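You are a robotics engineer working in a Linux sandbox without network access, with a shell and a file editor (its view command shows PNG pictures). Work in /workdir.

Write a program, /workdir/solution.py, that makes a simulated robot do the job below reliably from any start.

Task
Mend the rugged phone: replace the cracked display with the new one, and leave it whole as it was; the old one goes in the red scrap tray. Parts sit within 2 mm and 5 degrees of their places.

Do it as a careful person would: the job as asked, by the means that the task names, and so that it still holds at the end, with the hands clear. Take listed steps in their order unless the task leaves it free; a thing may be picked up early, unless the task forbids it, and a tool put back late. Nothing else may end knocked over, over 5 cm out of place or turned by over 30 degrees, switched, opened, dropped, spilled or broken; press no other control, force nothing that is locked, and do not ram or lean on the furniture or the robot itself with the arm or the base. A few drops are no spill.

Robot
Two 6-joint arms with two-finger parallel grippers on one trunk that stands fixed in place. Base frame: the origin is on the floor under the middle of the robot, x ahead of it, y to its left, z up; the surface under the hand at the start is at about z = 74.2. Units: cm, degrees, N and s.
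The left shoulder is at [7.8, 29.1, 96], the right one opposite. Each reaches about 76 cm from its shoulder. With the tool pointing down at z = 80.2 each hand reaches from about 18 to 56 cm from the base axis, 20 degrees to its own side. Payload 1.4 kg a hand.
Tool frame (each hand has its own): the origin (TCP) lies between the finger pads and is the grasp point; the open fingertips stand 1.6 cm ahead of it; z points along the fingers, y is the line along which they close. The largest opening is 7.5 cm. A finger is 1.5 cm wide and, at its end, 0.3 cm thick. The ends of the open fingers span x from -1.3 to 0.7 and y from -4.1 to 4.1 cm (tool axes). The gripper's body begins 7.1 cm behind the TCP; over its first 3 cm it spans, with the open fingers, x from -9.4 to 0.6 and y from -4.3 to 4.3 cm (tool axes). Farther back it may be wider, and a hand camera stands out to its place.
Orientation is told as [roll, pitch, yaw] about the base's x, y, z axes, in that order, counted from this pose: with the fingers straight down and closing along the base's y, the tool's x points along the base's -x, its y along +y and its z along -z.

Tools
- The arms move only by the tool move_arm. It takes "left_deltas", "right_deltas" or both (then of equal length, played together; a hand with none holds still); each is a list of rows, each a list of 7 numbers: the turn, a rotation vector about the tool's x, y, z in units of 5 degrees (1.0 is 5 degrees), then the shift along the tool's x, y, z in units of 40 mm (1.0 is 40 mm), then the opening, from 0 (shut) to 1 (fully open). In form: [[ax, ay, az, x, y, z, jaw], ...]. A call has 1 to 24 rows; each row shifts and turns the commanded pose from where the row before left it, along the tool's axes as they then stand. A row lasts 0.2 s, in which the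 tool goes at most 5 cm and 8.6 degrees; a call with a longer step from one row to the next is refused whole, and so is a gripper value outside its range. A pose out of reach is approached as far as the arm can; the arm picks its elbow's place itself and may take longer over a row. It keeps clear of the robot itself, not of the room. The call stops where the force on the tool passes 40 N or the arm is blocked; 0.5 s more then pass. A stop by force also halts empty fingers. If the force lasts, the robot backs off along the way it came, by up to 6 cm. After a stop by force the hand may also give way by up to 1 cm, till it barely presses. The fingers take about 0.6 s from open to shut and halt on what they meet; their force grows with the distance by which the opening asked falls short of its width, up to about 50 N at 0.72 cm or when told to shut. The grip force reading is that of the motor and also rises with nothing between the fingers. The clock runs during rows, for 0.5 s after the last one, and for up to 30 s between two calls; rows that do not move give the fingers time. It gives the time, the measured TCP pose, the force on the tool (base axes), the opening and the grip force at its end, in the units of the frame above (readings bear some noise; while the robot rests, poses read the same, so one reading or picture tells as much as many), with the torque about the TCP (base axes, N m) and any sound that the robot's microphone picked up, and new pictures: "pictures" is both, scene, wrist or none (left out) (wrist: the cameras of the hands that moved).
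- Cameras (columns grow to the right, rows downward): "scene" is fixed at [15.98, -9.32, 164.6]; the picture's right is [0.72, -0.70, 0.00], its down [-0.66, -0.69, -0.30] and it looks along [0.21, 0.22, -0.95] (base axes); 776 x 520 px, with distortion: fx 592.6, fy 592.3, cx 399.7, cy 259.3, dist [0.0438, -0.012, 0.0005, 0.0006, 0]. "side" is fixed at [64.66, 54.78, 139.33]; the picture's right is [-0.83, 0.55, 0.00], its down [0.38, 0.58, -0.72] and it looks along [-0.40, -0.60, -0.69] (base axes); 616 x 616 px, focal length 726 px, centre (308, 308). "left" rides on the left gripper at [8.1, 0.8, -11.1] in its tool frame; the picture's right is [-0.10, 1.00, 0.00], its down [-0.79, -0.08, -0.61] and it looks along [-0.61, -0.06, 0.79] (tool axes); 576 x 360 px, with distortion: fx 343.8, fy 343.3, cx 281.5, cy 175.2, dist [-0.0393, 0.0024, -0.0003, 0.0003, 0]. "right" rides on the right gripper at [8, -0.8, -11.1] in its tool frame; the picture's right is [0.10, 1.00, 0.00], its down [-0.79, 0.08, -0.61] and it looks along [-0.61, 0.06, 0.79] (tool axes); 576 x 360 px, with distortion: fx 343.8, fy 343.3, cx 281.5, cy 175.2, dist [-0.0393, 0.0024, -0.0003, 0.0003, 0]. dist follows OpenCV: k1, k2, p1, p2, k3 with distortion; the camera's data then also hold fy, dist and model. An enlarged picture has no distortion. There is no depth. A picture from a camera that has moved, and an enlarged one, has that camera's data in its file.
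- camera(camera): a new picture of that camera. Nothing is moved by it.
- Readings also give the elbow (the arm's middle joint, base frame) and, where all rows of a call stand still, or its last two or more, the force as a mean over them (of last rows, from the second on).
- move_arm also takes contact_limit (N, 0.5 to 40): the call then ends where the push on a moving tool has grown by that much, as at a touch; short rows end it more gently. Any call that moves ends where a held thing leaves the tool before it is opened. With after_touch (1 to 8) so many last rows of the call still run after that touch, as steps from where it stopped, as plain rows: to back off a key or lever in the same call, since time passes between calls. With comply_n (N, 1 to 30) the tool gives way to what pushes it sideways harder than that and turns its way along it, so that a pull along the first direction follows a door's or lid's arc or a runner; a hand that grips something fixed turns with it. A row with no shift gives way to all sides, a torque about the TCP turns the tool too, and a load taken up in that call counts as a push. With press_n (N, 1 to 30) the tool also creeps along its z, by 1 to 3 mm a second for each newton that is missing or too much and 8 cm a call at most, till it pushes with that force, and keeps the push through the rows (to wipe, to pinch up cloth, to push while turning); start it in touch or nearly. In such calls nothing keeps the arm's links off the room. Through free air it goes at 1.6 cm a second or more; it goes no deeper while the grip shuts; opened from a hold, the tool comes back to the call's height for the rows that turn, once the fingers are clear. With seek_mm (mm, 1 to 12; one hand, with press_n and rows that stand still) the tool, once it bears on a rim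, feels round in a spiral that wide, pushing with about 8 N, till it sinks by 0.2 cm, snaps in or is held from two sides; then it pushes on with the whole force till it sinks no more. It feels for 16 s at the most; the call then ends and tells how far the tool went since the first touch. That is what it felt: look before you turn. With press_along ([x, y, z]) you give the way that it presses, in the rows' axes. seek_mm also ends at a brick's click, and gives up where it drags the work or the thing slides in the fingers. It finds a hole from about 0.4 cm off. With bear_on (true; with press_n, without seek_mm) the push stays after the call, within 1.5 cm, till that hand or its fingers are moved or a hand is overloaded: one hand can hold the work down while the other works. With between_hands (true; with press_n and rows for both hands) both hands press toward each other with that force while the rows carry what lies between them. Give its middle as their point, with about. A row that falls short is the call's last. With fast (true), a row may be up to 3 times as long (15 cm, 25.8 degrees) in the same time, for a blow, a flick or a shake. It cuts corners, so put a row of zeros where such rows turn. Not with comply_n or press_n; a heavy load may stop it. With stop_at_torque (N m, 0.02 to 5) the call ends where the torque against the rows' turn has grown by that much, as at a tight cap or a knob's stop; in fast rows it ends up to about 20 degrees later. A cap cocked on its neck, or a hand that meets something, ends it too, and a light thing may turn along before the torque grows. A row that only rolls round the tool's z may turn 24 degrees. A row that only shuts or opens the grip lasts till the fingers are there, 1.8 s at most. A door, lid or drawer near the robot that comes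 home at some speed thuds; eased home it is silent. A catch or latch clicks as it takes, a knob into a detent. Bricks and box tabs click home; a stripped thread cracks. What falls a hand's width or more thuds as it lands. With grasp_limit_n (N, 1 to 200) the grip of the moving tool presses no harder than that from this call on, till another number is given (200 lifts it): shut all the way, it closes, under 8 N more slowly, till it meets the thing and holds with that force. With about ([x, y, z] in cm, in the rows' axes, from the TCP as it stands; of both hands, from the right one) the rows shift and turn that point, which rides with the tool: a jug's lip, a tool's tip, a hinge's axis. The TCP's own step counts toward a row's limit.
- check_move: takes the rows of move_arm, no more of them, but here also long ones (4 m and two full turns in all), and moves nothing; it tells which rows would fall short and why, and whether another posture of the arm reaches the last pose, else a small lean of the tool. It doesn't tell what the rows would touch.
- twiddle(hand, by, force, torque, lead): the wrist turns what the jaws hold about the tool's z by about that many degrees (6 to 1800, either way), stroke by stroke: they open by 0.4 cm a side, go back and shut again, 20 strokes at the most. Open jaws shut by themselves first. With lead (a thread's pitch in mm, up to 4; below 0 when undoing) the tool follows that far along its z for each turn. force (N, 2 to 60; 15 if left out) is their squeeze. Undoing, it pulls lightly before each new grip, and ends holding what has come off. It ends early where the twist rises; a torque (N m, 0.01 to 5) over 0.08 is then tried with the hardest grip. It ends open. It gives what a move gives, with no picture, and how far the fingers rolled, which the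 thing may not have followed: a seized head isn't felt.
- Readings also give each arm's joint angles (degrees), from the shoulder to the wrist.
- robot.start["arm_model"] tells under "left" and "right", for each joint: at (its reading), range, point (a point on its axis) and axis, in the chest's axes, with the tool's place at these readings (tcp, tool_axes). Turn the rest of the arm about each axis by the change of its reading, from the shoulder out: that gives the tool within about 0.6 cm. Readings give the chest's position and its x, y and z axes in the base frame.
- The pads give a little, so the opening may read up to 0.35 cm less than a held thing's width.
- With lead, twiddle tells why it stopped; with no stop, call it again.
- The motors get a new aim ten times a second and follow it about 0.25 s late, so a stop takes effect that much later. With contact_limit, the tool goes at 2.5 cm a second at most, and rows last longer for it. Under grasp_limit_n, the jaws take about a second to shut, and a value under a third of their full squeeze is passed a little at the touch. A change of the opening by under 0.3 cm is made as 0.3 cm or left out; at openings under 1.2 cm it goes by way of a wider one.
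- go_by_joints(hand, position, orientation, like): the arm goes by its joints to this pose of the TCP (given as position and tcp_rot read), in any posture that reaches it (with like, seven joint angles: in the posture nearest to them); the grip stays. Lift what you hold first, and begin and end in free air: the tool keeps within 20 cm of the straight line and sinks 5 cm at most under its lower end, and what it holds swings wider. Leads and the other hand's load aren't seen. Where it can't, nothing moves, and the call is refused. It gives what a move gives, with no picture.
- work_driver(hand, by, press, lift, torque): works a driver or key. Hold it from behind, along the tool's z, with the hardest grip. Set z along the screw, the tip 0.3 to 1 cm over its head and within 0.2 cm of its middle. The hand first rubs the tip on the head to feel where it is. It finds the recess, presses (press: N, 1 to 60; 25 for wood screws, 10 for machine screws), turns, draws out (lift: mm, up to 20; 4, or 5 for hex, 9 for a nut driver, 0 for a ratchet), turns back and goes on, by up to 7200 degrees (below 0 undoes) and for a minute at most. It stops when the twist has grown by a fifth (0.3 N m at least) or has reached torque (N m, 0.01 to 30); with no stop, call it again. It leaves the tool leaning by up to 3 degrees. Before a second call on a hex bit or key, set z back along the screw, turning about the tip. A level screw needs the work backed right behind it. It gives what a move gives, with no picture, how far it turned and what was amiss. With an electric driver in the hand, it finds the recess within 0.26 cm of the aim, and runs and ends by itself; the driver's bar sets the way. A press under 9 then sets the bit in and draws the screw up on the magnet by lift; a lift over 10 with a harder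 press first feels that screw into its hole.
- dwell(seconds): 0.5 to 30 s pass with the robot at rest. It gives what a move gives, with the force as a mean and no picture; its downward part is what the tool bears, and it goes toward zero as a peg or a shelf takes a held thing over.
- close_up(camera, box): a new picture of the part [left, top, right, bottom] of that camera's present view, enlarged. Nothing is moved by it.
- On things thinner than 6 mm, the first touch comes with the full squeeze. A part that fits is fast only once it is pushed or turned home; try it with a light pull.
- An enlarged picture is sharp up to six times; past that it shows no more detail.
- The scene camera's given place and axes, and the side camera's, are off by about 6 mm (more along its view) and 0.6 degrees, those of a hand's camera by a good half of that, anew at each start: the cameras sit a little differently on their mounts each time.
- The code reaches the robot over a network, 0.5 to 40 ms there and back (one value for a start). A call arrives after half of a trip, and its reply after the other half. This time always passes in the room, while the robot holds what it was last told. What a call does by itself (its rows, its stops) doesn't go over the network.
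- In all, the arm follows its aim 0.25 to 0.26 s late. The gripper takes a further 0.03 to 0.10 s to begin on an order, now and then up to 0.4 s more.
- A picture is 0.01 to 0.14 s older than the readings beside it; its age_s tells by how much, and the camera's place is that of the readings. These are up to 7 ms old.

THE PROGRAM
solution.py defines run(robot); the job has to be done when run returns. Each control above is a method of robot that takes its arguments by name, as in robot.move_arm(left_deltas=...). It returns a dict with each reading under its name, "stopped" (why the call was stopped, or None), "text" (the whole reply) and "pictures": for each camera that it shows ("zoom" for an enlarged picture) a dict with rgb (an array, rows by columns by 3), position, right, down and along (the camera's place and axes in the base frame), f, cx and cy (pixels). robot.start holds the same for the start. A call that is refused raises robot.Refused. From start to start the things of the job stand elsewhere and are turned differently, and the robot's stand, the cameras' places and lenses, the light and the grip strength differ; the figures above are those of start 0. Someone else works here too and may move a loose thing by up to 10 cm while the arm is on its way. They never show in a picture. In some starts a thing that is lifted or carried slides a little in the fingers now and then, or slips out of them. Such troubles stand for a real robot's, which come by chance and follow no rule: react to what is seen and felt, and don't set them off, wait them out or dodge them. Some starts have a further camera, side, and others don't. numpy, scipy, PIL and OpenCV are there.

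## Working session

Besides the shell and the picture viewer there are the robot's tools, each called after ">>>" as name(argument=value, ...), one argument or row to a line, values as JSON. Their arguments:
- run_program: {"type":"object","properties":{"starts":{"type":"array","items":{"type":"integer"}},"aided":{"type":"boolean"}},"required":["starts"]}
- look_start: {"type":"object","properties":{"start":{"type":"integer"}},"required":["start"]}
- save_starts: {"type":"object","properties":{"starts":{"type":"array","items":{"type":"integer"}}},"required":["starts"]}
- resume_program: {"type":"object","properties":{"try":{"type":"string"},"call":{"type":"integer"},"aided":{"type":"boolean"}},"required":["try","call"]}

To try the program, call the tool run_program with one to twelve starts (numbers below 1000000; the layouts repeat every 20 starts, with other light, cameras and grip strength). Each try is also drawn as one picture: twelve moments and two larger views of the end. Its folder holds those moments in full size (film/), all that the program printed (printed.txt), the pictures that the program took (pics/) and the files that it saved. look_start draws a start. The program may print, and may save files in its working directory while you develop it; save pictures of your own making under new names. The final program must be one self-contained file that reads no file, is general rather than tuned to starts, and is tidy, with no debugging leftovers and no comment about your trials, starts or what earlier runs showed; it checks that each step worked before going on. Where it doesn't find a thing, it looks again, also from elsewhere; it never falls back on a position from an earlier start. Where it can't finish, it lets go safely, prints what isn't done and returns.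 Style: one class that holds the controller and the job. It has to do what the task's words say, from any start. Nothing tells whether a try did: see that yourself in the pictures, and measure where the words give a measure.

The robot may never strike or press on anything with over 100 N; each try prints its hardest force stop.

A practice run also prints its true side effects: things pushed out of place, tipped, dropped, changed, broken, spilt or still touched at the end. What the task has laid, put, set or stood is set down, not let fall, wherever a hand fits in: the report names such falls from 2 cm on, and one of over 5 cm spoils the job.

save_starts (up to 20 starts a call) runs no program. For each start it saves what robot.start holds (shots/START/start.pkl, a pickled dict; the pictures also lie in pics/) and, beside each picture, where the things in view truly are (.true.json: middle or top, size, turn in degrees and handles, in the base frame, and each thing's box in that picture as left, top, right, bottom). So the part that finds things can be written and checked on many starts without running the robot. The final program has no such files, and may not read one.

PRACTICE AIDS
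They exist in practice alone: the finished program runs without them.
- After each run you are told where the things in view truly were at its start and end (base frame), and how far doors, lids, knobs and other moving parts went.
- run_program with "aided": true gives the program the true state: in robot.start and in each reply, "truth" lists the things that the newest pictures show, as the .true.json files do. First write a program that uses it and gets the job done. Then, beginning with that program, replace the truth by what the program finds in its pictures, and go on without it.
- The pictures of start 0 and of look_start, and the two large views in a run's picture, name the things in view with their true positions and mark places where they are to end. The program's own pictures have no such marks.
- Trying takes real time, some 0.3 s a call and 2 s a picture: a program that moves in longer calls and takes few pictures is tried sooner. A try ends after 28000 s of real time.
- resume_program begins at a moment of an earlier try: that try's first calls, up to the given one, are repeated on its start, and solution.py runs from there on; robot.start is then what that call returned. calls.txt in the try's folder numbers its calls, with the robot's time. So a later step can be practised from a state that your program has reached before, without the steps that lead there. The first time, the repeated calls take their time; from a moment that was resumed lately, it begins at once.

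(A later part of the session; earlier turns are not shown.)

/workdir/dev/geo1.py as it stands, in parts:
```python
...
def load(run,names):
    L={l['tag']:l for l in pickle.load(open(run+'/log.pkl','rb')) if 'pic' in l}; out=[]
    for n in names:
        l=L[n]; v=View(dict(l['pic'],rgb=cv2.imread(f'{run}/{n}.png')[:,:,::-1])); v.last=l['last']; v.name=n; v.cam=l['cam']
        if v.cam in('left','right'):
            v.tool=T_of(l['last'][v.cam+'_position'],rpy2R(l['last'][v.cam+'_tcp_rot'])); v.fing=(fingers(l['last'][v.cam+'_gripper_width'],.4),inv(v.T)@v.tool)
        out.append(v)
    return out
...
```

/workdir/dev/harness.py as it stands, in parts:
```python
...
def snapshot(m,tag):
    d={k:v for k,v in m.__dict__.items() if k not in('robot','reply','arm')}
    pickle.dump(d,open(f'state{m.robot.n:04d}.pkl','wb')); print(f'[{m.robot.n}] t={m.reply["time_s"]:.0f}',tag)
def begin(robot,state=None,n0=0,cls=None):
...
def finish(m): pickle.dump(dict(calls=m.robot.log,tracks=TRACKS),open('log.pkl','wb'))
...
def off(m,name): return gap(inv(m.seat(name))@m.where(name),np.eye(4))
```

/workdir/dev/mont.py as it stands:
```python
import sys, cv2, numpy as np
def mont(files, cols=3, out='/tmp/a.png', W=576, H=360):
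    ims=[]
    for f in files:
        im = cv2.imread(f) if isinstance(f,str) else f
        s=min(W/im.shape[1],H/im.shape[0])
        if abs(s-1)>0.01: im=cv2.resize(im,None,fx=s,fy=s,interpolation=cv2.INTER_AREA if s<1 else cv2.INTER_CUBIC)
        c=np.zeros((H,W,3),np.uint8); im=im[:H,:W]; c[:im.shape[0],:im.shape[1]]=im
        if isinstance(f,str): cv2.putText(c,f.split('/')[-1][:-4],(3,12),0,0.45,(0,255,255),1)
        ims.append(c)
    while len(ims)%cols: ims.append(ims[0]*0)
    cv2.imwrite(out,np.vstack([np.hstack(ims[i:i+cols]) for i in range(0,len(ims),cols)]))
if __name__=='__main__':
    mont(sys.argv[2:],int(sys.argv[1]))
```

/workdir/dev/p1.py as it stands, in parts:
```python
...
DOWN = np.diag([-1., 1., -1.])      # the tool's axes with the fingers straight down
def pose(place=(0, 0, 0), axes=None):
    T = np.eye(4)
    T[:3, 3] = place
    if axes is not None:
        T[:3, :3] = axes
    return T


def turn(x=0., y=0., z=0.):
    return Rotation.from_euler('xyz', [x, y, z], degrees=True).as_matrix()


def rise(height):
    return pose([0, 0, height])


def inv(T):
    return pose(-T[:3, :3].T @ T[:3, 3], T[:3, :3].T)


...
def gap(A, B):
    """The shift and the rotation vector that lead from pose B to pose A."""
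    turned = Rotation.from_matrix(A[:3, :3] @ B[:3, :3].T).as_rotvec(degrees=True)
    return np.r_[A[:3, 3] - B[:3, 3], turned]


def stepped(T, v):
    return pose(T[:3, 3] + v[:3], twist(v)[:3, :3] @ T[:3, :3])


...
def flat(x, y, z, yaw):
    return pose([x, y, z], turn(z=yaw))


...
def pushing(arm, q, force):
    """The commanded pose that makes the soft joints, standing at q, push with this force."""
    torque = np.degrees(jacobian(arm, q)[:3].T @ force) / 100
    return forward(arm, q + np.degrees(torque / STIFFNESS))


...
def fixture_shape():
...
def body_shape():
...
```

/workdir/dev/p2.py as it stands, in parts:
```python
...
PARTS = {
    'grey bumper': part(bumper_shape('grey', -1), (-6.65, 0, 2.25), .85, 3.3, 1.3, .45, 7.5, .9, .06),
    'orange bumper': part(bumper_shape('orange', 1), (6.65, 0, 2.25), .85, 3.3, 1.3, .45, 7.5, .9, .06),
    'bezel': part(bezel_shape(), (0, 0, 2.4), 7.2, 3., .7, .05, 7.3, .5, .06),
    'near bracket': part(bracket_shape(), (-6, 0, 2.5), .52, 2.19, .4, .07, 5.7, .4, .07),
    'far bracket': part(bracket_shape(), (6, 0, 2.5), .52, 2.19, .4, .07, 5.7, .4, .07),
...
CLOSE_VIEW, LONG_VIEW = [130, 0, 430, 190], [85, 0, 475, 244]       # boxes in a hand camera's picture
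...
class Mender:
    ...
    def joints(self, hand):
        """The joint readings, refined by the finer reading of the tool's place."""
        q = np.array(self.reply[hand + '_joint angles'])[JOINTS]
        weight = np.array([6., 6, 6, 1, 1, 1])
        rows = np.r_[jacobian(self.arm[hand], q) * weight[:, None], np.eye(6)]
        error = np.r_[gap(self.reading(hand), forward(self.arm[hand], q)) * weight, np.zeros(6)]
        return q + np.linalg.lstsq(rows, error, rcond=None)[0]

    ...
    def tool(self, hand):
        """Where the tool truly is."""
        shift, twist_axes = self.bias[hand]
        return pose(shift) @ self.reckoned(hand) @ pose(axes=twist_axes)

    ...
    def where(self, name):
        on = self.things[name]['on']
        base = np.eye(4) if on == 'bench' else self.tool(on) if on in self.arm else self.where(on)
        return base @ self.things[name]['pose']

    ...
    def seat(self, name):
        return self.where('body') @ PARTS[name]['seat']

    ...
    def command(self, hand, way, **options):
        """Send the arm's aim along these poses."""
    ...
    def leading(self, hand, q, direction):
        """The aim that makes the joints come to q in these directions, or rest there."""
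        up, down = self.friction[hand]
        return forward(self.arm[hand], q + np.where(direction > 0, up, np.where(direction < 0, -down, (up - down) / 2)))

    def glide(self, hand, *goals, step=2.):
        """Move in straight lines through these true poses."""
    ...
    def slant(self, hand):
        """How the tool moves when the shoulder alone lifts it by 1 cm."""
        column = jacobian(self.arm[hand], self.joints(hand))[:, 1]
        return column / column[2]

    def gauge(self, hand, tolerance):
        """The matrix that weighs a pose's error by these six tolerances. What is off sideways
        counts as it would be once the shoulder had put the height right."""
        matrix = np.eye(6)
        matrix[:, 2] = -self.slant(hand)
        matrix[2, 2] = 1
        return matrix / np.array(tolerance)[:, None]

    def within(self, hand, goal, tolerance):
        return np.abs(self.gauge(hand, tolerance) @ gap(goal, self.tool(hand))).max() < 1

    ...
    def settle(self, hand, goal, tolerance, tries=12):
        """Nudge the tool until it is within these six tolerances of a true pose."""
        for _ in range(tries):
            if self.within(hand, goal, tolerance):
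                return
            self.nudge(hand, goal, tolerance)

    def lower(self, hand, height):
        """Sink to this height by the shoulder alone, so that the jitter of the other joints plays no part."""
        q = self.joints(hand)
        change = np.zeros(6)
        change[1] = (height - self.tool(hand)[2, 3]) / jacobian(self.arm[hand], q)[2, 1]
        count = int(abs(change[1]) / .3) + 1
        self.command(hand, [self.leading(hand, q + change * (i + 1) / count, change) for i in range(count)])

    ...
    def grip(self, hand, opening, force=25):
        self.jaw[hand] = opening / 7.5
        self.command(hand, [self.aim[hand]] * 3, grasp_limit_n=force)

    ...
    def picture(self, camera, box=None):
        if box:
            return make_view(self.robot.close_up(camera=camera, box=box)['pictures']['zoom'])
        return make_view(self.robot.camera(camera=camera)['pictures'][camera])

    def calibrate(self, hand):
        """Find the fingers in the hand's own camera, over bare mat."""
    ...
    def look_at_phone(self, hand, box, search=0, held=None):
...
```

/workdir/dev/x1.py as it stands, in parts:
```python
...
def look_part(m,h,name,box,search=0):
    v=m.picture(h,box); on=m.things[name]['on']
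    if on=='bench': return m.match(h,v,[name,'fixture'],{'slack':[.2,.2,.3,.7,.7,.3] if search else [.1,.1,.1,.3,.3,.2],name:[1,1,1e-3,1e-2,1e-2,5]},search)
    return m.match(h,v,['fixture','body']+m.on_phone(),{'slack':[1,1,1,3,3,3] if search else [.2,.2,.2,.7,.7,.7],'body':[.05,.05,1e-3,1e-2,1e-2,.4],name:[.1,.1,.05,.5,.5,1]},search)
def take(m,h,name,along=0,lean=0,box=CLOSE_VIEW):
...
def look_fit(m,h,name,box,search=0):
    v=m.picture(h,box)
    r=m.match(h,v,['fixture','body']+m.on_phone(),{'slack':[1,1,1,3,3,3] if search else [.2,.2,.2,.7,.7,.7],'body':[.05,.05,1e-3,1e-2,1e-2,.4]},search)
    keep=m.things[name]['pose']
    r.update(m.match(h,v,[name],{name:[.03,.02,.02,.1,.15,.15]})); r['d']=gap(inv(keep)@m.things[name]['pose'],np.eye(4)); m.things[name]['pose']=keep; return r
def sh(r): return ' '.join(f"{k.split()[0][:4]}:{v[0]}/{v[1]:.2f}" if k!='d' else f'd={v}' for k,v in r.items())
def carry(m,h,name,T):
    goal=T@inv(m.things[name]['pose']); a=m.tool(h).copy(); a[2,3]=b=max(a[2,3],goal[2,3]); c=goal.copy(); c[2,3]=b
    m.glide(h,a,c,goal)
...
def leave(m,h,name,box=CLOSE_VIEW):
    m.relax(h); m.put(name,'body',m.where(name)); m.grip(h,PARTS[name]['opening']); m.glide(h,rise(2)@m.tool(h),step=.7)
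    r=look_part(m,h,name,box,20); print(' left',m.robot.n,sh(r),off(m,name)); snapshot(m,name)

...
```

View /tmp/a.png

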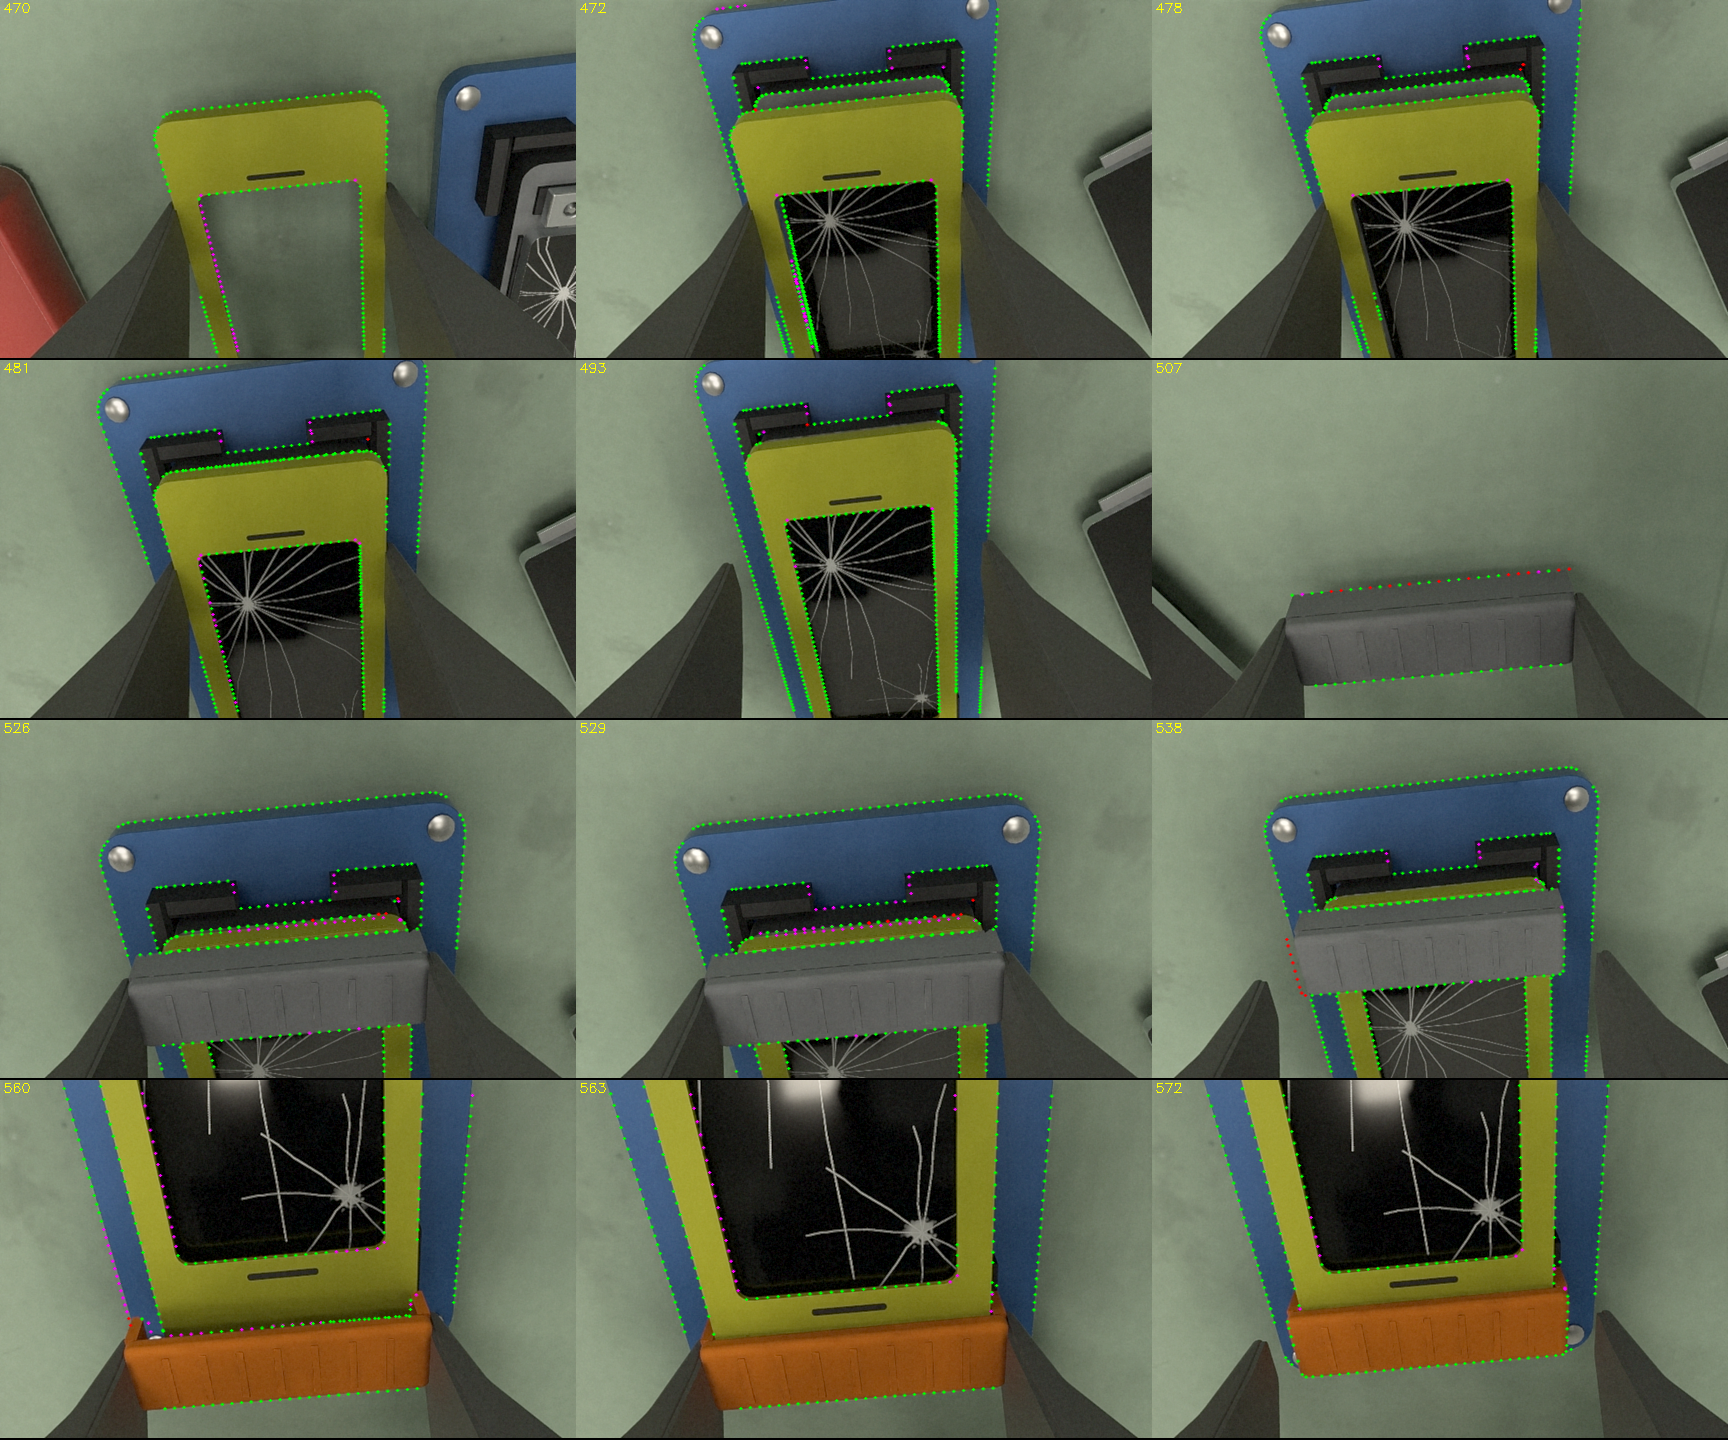

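```bash
cd /workdir; cat > dev/e30.py <<'EOF'
def run(robot):
    m=begin(robot,'029_start15/state0493.pkl'); h='left'
    try: go(m,h)
    finally: finish(m)
def go(m,h):
    name='bezel'; m.grip(h,5.0)
    at=lambda z: m.seat(name)@pose([0,0,.7+1.6+z],DOWN)
    m.glide(h,at(1.5)); r=look_part(m,h,name,LONG_VIEW,40); print(sh(r),off(m,name))
    m.glide(h,at(.55),step=.5); m.settle(h,at(.5),[.3,.07,.2,1,1,1]); m.lower(h,at(-.1)[2,3]); print(gap(m.tool(h),at(0)))
    q=m.joints(h); m.heard=''
    for f in (4,8,12,16,20,24,28,32):
        m.command(h,[pushing(m.arm[h],q,[0,0,-f])]*2); print(' press',f,m.robot.n,gap(m.tool(h),at(0)),m.reply['left_ft_force'])
        if m.heard: break
    look_part(m,h,name,LONG_VIEW)
    m.command(h,[m.leading(h,q,np.zeros(6))]); m.glide(h,at(2),step=.5)
    m.glide(h,at(2)@pose([4,0,0])); r=look_part(m,h,name,LONG_VIEW,40); print(sh(r),off(m,name)); snapshot(m,'pressed')
EOF
cat dev/p1.py dev/p2.py dev/harness.py dev/x1.py dev/e30.py > solution.py
```

```text
(no output)
```

>>> resume_program(
  try="029_start15",
  call=493,
)

```text
start 15: the program ran to its end; ended at 463 s after 16 calls; force stops 0; side effects: none; picture: runs/030_start15/film.png
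truly, at the start (base frame, cm): rugged phone body middle [38.0, 4.5, 76.3], turned -90.0 degrees; new display middle [38.8, 16.9, 75.5], turned -63.0 degrees; phone bezel middle [38.0, 4.5, 77.0], turned -90.0 degrees; orange bumper middle [44.6, 4.5, 77.1], turned -90.0 degrees; grey bumper middle [31.4, 4.5, 77.1], turned -90.0 degrees; cracked display middle [38.0, 4.5, 76.8], turned -90.0 degrees; scrap top [38.0, -18.0, 74.6], turned -90.0 degrees; red scrap tray middle [38.0, -18.0, 75.4], turned -90.0 degrees; purple cloth middle [36.8, -43.2, 75.5], its own corners [[40.0, -36.5, 74.2], [33.7, -41.9, 74.1], [31.2, -53.6, 74.1], [47.6, -42.1, 74.1]], 25% lying open; screen rest middle [38.8, 16.9, 74.7], turned -66.0 degrees; leaflet middle [69.7, 0.6, 87.5], turned -88.0 degrees
truly, at the end (base frame, cm): rugged phone body middle [38.0, 4.5, 76.3], turned -90.0 degrees; new display middle [38.8, 16.9, 75.5], turned -63.0 degrees; display bracket middle [43.9, 4.6, 76.9], turned -90.0 degrees; display bracket middle [31.9, 4.5, 76.9], turned -90.0 degrees; phone bezel middle [38.0, 4.5, 77.0], turned -90.0 degrees; orange bumper middle [26.1, 23.2, 74.9], turned -90.0 degrees; grey bumper middle [40.3, 26.5, 74.9], turned -90.0 degrees; cracked display middle [38.0, 4.5, 76.8], turned -90.0 degrees; scrap top [38.0, -18.0, 74.6], turned -90.0 degrees; red scrap tray middle [38.0, -18.0, 75.4], turned -90.0 degrees; purple cloth middle [36.8, -43.2, 75.5], its own corners [[40.0, -36.5, 74.2], [33.7, -41.9, 74.1], [31.2, -53.6, 74.1], [47.6, -42.1, 74.1]], 25% lying open; leaflet middle [69.7, 0.6, 87.5], turned -88.0 degrees
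fixt:64/1.00 body:0/0.00 crac:13/0.92 far:0/0.00 near:0/0.00 beze:284/0.95 [-0.01 -0.01  0.19  0.6   0.08  0.32]
[-0.11  0.01  0.17  0.38  0.34 -0.02]
 press 4 499 [-0.1   0.01  0.17  0.34  0.33 -0.06] [-0.5, 0.0, 2.9]
 press 8 500 [-0.1   0.04  0.12  0.44  0.23  0.01] [-2.1, 0.6, 7.0]
 press 12 501 [-0.08  0.04  0.08  0.44  0.23  0.03] [-0.7, 1.3, 9.1]
 press 16 502 [-0.07  0.06  0.03  0.54  0.23  0.02] [-0.5, 0.5, 14.2]
 press 20 503 [-0.07  0.06 -0.05  0.54  0.22  0.01] [-0.5, 1.1, 18.9]
   [504] HEARD snap
 press 24 504 [-0.1   0.1  -0.17  0.64  0.32  0.01] [1.3, 0.5, 23.9]
fixt:118/0.90 body:39/0.92 crac:0/0.00 far:0/0.00 near:0/0.00 beze:196/0.99 [-0.   -0.05  0.13  0.7  -0.37  0.09]
[509] t=462 pressed
```

```bash
cd /workdir; cat > dev/e31.py <<'EOF'
def run(robot):
    m=begin(robot,'030_start15/state0509.pkl'); h='left'
    try: go(m,h)
    finally: finish(m)
def sh(r): return ' '.join(f"{k.split()[0][:4]}:{v[0]}/{v[1]:.2f}" for k,v in r.items() if k!='d' and v[0])
def go(m,h):
    for name,end in(('grey bumper',-1),('orange bumper',1)):
        m.heard=''; take(m,h,name); m.grip(h,0,50); snapshot(m,'held')
        e=1.; goal=lambda z: stepped(rise(e)@m.seat(name)@pose([end*.13,0,0])@inv(m.things[name]['pose']),m.slant(h)*(z-e))
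        carry(m,h,name,rise(e+1.2)@m.seat(name)); r=look_fit(m,h,name,CLOSE_VIEW,50); m.glide(h,goal(e+.35),step=.5)
        for i in range(4):
            m.settle(h,goal(e+.3),[.08,.07,.2,1,1,.6])
            r=look_fit(m,h,name,CLOSE_VIEW); print(' look',m.robot.n,sh(r),m.gauge(h,np.ones(6))@gap(m.tool(h),goal(e+.3)))
            if m.within(h,goal(e+.3),[.1,.1,.3,1,1,.8]): break
        m.lower(h,goal(.6)[2,3]); print(' low',m.robot.n,off(m,name))
        m.glide(h,rise(.35)@m.seat(name)@pose([-end*.2,0,0])@inv(m.things[name]['pose']),step=.2); print(' in',m.robot.n,off(m,name))
        m.glide(h,rise(-.1)@m.seat(name)@pose([-end*.2,0,0])@inv(m.things[name]['pose']),step=.2); print(' in',m.robot.n,off(m,name))
        r=look_fit(m,h,name,CLOSE_VIEW); print(' look',m.robot.n,sh(r),off(m,name)); snapshot(m,'low')
        q=m.joints(h)
        for f in (3,6,9,12,15,18,21,24):
            if m.heard: break
            m.command(h,[pushing(m.arm[h],q,[0,0,-f])]*2); print(' press',f,m.robot.n,off(m,name)); m.robot.close_up(camera='side',box=[200,200,420,420])
            if off(m,name)[2]<-.6: break
        m.command(h,[m.leading(h,q,np.zeros(6))]); leave(m,h,name)
EOF
cat dev/p1.py dev/p2.py dev/harness.py dev/x1.py dev/e31.py > solution.py
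```

```text
(no output)
```

>>> resume_program(
  try="030_start15",
  call=509,
)

```text
start 15: the program ran to its end; ended at 541 s after 90 calls; force stops 0; side effects: none; picture: runs/031_start15/film.png
truly, at the start (base frame, cm): rugged phone body middle [38.0, 4.5, 76.3], turned -90.0 degrees; new display middle [38.8, 16.9, 75.5], turned -63.0 degrees; phone bezel middle [38.0, 4.5, 77.0], turned -90.0 degrees; orange bumper middle [44.6, 4.5, 77.1], turned -90.0 degrees; grey bumper middle [31.4, 4.5, 77.1], turned -90.0 degrees; cracked display middle [38.0, 4.5, 76.8], turned -90.0 degrees; scrap top [38.0, -18.0, 74.6], turned -90.0 degrees; red scrap tray middle [38.0, -18.0, 75.4], turned -90.0 degrees; purple cloth middle [36.8, -43.2, 75.5], its own corners [[40.0, -36.5, 74.2], [33.7, -41.9, 74.1], [31.2, -53.6, 74.1], [47.6, -42.1, 74.1]], 25% lying open; screen rest middle [38.8, 16.9, 74.7], turned -66.0 degrees; leaflet middle [69.7, 0.6, 87.5], turned -88.0 degrees
truly, at the end (base frame, cm): rugged phone body middle [38.0, 4.5, 76.3], turned -90.0 degrees; new display middle [38.8, 16.9, 75.5], turned -63.0 degrees; display bracket middle [43.9, 4.6, 76.9], turned -90.0 degrees; phone bezel middle [38.0, 4.5, 77.0], turned -90.0 degrees; orange bumper middle [44.6, 4.5, 77.1], turned -90.0 degrees; grey bumper middle [31.3, 4.5, 77.1], turned -90.0 degrees; cracked display middle [38.0, 4.6, 76.8], turned -90.0 degrees; scrap top [38.0, -18.0, 74.6], turned -90.0 degrees; red scrap tray middle [38.0, -18.0, 75.4], turned -90.0 degrees; leaflet middle [69.7, 0.6, 87.5], turned -88.0 degrees; purple cloth middle [36.8, -43.2, 75.5], its own corners [[40.0, -36.5, 74.2], [33.7, -41.9, 74.1], [31.2, -53.6, 74.1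], [47.6, -42.1, 74.1]], 25% lying open
 see 512 grey:76/0.84 [40.08 26.67 74.2  -0.    0.   -0.33]
 see 514 grey:77/0.86 [-0.15 -0.26  1.71  0.11  0.14  0.14]
 down 517 [-0.01 -0.11  0.01  0.1   0.13 -0.2 ]
 see 518 grey:68/0.93 [-0.   -0.17  0.    0.11  0.13 -0.25]
 held 522 6.34 grey:55/0.87 [-0.02  0.21  0.02  0.08 -0.01 -0.45]
[523] t=477 held
 look 529 fixt:124/0.95 body:18/0.89 beze:34/1.00 grey:56/0.88 [ 0.13 -0.    0.02 -0.23  0.19  0.03]
 look 533 fixt:120/0.95 body:17/0.82 beze:52/0.92 grey:56/0.95 [ 0.09  0.03  0.05 -0.32  0.88 -0.4 ]
 low 534 [-0.04 -0.02  1.05 -0.34  0.84 -0.36]
 in 535 [0.01 0.08 0.97 0.   0.65 0.02]
 in 536 [-0.    0.11  0.94  0.12  0.67  0.02]
 look 537 fixt:112/0.94 body:16/0.69 beze:23/0.96 grey:43/0.77 [-0.02 -0.02  1.02  0.11  0.79  0.26]
[537] t=492 low
 press 3 538 [ 0.02 -0.06  1.06 -0.01  0.75  0.27]
 press 6 540 [ 0.01 -0.03  1.04  0.06  0.73  0.26]
 press 9 542 [0.   0.01 1.02 0.19 0.77 0.27]
 press 12 544 [0.01 0.1  0.88 0.46 0.73 0.25]
   [546] HEARD snap
 press 15 546 [0.01 0.17 0.15 0.7  0.79 0.27]
 left 552 fixt:146/0.96 body:7/0.57 beze:70/0.94 grey:73/0.75 [-0.1   0.03  0.22  0.64  0.76 -0.1 ]
[552] t=501 grey bumper
 see 555 oran:80/0.64 [25.99 23.34 74.2   0.    0.   -0.7 ]
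 see 557 oran:81/0.64 [-0.32 -0.18  1.68  0.21  0.42  0.07]
 down 561 [ 0.05 -0.12  0.03 -0.07 -0.32 -0.02]
 see 562 oran:70/0.56 [ 0.07 -0.07  0.05 -0.06 -0.37  0.06]
 held 566 6.34 oran:56/0.84 [ 0.03  0.05  0.07 -0.04  0.79  0.43]
[567] t=516 held
 look 576 fixt:62/0.77 beze:93/0.78 oran:55/0.82 [ 0.03 -0.02 -0.13  0.62  0.21 -0.12]
 low 577 [ 0.05  0.06  0.64  0.77  0.59 -0.14]
 in 578 [-0.08 -0.03  0.2   0.29  0.07 -0.23]
 in 579 [ 0.01  0.05  0.15  0.1  -0.23 -0.06]
 look 580 fixt:55/1.00 beze:90/0.72 oran:42/0.62 [ 0.07  0.03  0.11  0.31  0.69 -0.03]
[580] t=530 low
 press 3 581 [ 0.06  0.05  0.01  0.35  0.78 -0.06]
 press 6 583 [ 0.09  0.04 -0.04  0.41  0.72 -0.05]
 press 9 585 [ 0.06  0.08 -0.08  0.45  0.78 -0.05]
 press 12 587 [ 0.06  0.11 -0.13  0.55  0.79 -0.04]
 press 15 589 [ 0.12  0.09 -0.22  0.58  0.76 -0.06]
 press 18 591 [ 0.08  0.11 -0.25  0.63  0.84 -0.05]
   [593] HEARD snap
 press 21 593 [ 0.05  0.13 -0.38  0.65  0.89 -0.06]
 left 599 fixt:62/1.00 beze:82/0.74 oran:46/0.98 [ 0.06 -0.04 -0.06  0.41  0.67  0.08]
[599] t=541 orange bumper
```

```bash
cd /workdir; cat > dev/e32.py <<'EOF'
def run(robot):
    m=begin(robot); h='left'
    try: go(m,h)
    finally: finish(m)
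def sh(r): return ' '.join(f"{k.split()[0][:4]}:{v[0]}/{v[1]:.2f}" for k,v in r.items() if k!='d' and v[0])
def go(m,h):
    m.glide('right',pose([30,-28,95],DOWN),step=4); m.glide(h,pose([26,14,88],DOWN),step=4); print(m.calibrate(h),gap(m.in_camera[h],np.eye(4))); m.grip(h,7.5)
    m.things['fixture']=dict(on='bench',pose=flat(38,4.5,74.2,0),shape=fixture_shape())
    m.things['body']=dict(on='fixture',pose=np.eye(4),shape=body_shape())
    for n in PARTS:
        if n!='new display': m.things[n]=dict(on='body',pose=PARTS[n]['seat'],shape=PARTS[n]['shape'])
    for p,lean,yaw in(((-6.6,0,6),0,0),((-6.6,0,4),0,0),((-6.6,0,4),15,0),((-3,0,5),0,0),((0,0,8),0,0),((6.6,0,6),0,0),((6.6,0,4),10,0),((6.6,0,4),20,0),((6,0,5),0,-80),((0,0,7),0,-80),((-6,0,5),0,-80),((-6,0,5),0,-40),((-6,0,5),0,50),((-5,0,5),0,85)):
        R=turn(z=yaw)@turn(y=-lean)@DOWN
        m.glide(h,m.where('body')@pose(np.array(p)-R@[0,0,1.6],R),step=3); r=m.look_at_phone(h,CLOSE_VIEW,90); print(m.robot.n,p,sh(r))
    for p,yaw in(((38.8,16.9,81),27),((36,15.5,78.5),27),((38.8,16.9,80),-50),((38.8,16.9,80),-20)):
        m.glide(h,pose([p[0],p[1],82],turn(z=yaw)@DOWN),pose(p,turn(z=yaw)@DOWN),step=3); m.picture(h,LONG_VIEW); print(m.robot.n)
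    m.glide(h,pose([30,20,92],DOWN),step=3); m.picture(h)
    m.glide('right',pose([26,-6,88],DOWN),step=4); print(m.calibrate('right')); m.grip('right',7.5)
    for p in((33,-18,84),(38,-18,88)): m.glide('right',pose(p,DOWN),step=3); m.picture('right'); print(m.robot.n)
    snapshot(m,'end')
EOF
cat dev/p1.py dev/p2.py dev/harness.py dev/e32.py > solution.py
```

```text
(no output)
```

>>> run_program(
  starts=[35],
)

```text
start 35: the program crashed; ended at 33 s after 32 calls; force stops 0; side effects: none; picture: runs/032_start35/film.png
truly, at the start (base frame, cm): rugged phone body middle [38.0, 4.5, 76.3], turned -90.0 degrees; new display middle [38.8, 16.9, 75.5], turned -63.0 degrees; phone bezel middle [38.0, 4.5, 77.0], turned -90.0 degrees; orange bumper middle [44.6, 4.5, 77.1], turned -90.0 degrees; grey bumper middle [31.4, 4.5, 77.1], turned -90.0 degrees; cracked display middle [38.0, 4.5, 76.8], turned -90.0 degrees; scrap top [38.0, -18.0, 74.6], turned -90.0 degrees; screen rest middle [38.8, 16.9, 74.7], turned -66.0 degrees; red scrap tray middle [38.0, -18.0, 75.4], turned -90.0 degrees; purple cloth middle [36.8, -43.2, 75.5], its own corners [[40.0, -36.5, 74.2], [33.7, -41.9, 74.1], [31.2, -53.6, 74.1], [47.6, -42.1, 74.1]], 25% lying open; leaflet middle [69.7, 0.6, 87.5], turned -88.0 degrees
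truly, at the end (base frame, cm): rugged phone body middle [38.0, 4.5, 76.3], turned -90.0 degrees; new display middle [38.8, 16.9, 75.5], turned -63.0 degrees; phone bezel middle [38.0, 4.5, 77.0], turned -90.0 degrees; orange bumper middle [44.6, 4.6, 77.1], turned -90.0 degrees; grey bumper middle [31.3, 4.5, 77.1], turned -90.0 degrees; cracked display middle [38.0, 4.5, 76.8], turned -90.0 degrees; scrap top [38.0, -18.0, 74.6], turned -90.0 degrees; screen rest middle [38.8, 16.9, 74.7], turned -66.0 degrees; red scrap tray middle [38.0, -18.0, 75.4], turned -90.0 degrees; purple cloth middle [36.8, -43.2, 75.5], its own corners [[40.0, -36.5, 74.2], [33.7, -41.9, 74.1], [31.2, -53.6, 74.1], [47.6, -42.1, 74.1]], 25% lying open; leaflet middle [69.7, 0.6, 87.5], turned -88.0 degrees
False [ -0.11  -0.16  13.91  28.41  31.44 -91.75]
7 (-6.6, 0, 6) fixt:146/0.96 grey:65/0.91 beze:93/0.86
9 (-6.6, 0, 4) fixt:108/0.93 body:11/0.55 grey:76/0.88 beze:42/0.90
11 (-6.6, 0, 4) fixt:157/0.97 body:11/0.00 grey:79/0.62 beze:91/0.87
13 (-3, 0, 5) fixt:111/0.95 grey:76/0.95 beze:161/0.77
15 (0, 0, 8) fixt:121/0.99 oran:35/0.80 beze:336/0.98
17 (6.6, 0, 6) fixt:72/1.00 oran:67/0.85 beze:107/0.84
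19 (6.6, 0, 4) fixt:69/0.99 oran:75/0.76 beze:117/0.83
   [20] HEARD pop
21 (6.6, 0, 4) fixt:70/1.00 oran:75/0.80 beze:111/0.74
23 (6, 0, 5) fixt:115/0.80 body:31/0.94 oran:90/0.60 beze:133/0.83
25 (0, 0, 7) fixt:174/0.55 body:51/0.92 grey:60/0.97 oran:43/0.67 beze:217/0.80
27 (-6, 0, 5) fixt:116/0.83 body:31/0.94 grey:81/0.96 beze:128/0.77
29 (-6, 0, 5) fixt:110/0.66 body:10/0.00 grey:75/0.92 beze:53/0.83
31 (-6, 0, 5) fixt:96/0.72 grey:70/0.84 beze:60/0.78
   [32] REACH as the arm can: row 6 (row 6: joint 6 at its end (1 is at the shoulder); short by 0.1 cm and 4.0 degrees)
right_position: [29.79, -28.27, 95.24]
right
Traceback (most recent call last):
  File "solution.py", line 739, in run
    try: go(m,h)
         ~~^^^^^
  File "solution.py", line 750, in go
    m.glide(h,m.where('body')@pose(np.array(p)-R@[0,0,1.6],R),step=3); r=m.look_at_phone(h,CLOSE_VIEW,90); print(m.robot.n,p,sh(r))
    ~~~~~~~^^^^^^^^^^^^^^^^^^^^^^^^^^^^^^^^^^^^^^^^^^^^^^^^^^^^^^^^^^
  File "solution.py", line 579, in glide
    self.command(hand, way + way[-1:])
    ~~~~~~~~~~~~^^^^^^^^^^^^^^^^^^^^^^
  File "solution.py", line 562, in command
    raise RuntimeError(f"the {hand} arm fell short ({self.reply['stopped'] or 'out of reach'})")
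RuntimeError: the left arm fell short (out of reach)
```

```bash
cd /workdir; rm -f /tmp/a.png; python3 dev/dv.py 32 1 3 5 7 9 11 17 19 21 23 25 27 29 31; python3 - <<'EOF'
import pickle
for c in pickle.load(open('runs/032_start35/log.pkl','rb'))['calls']:
    if 15<c['n']<24: r=c['rep']; print(c['n'],r['left_position'],r['left_tcp_rot'],r['left_ft_force'],r['left_joint angles'],len(c['kw']['left_deltas']))
EOF
```

```text
16 [44.74, 4.68, 81.89] [1.7, 1.4, -0.6] [-8.1, 3.5, 0.1] [30.7, 64.1, 0.0, 43.7, 74.3, 90.8, 30.1] 4
18 [44.34, 4.65, 80.06] [0.7, -7.6, -1.0] [5.3, -3.4, -0.4] [32.3, 52.8, 0.0, 68.1, 52.9, 94.5, 31.1] 3
20 [43.95, 4.59, 79.77] [0.7, -17.6, -1.0] [5.0, -3.4, -0.5] [34.6, 44.3, 0.0, 84.7, 36.6, 100.2, 32.4] 3
22 [44.07, 4.91, 80.8] [0.8, 1.8, -79.9] [-5.2, 3.7, 0.7] [37.8, 58.0, 0.0, 58.0, 64.9, 91.8, -42.2] 13[ WARN:0@0.675] global loadsave.cpp:275 findDecoder imread_('/workdir/runs/032_start35/v0005.png'): can't open/read file: check file path/integrity
Traceback (most recent call last):
  File "/workdir/dev/dv.py", line 33, in <module>
    show(sys.argv[1],[int(c) for c in sys.argv[4:]],int(sys.argv[2]),int(sys.argv[3]))
    ~~~~^^^^^^^^^^^^^^^^^^^^^^^^^^^^^^^^^^^^^^^^^^^^^^^^^^^^^^^^^^^^^^^^^^^^^^^^^^^^^^
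  File "/workdir/dev/dv.py", line 31, in show
    mont(ims,cols,W=576*z,H=360*z)
    ~~~~^^^^^^^^^^^^^^^^^^^^^^^^^^
  File "/workdir/dev/mont.py", line 6, in mont
    s=min(W/im.shape[1],H/im.shape[0])
            ^^^^^^^^
AttributeError: 'NoneType' object has no attribute 'shape'
```

View /tmp/a.png

```text
The path /tmp/a.png does not exist. Please provide a valid path.
```

```bash
cd /workdir; rm -f /tmp/a.png; python3 dev/dv.py 32 1 3 4 7 9 11 17 19 21 23 25 27 29 31
```

```text
(no output)
```

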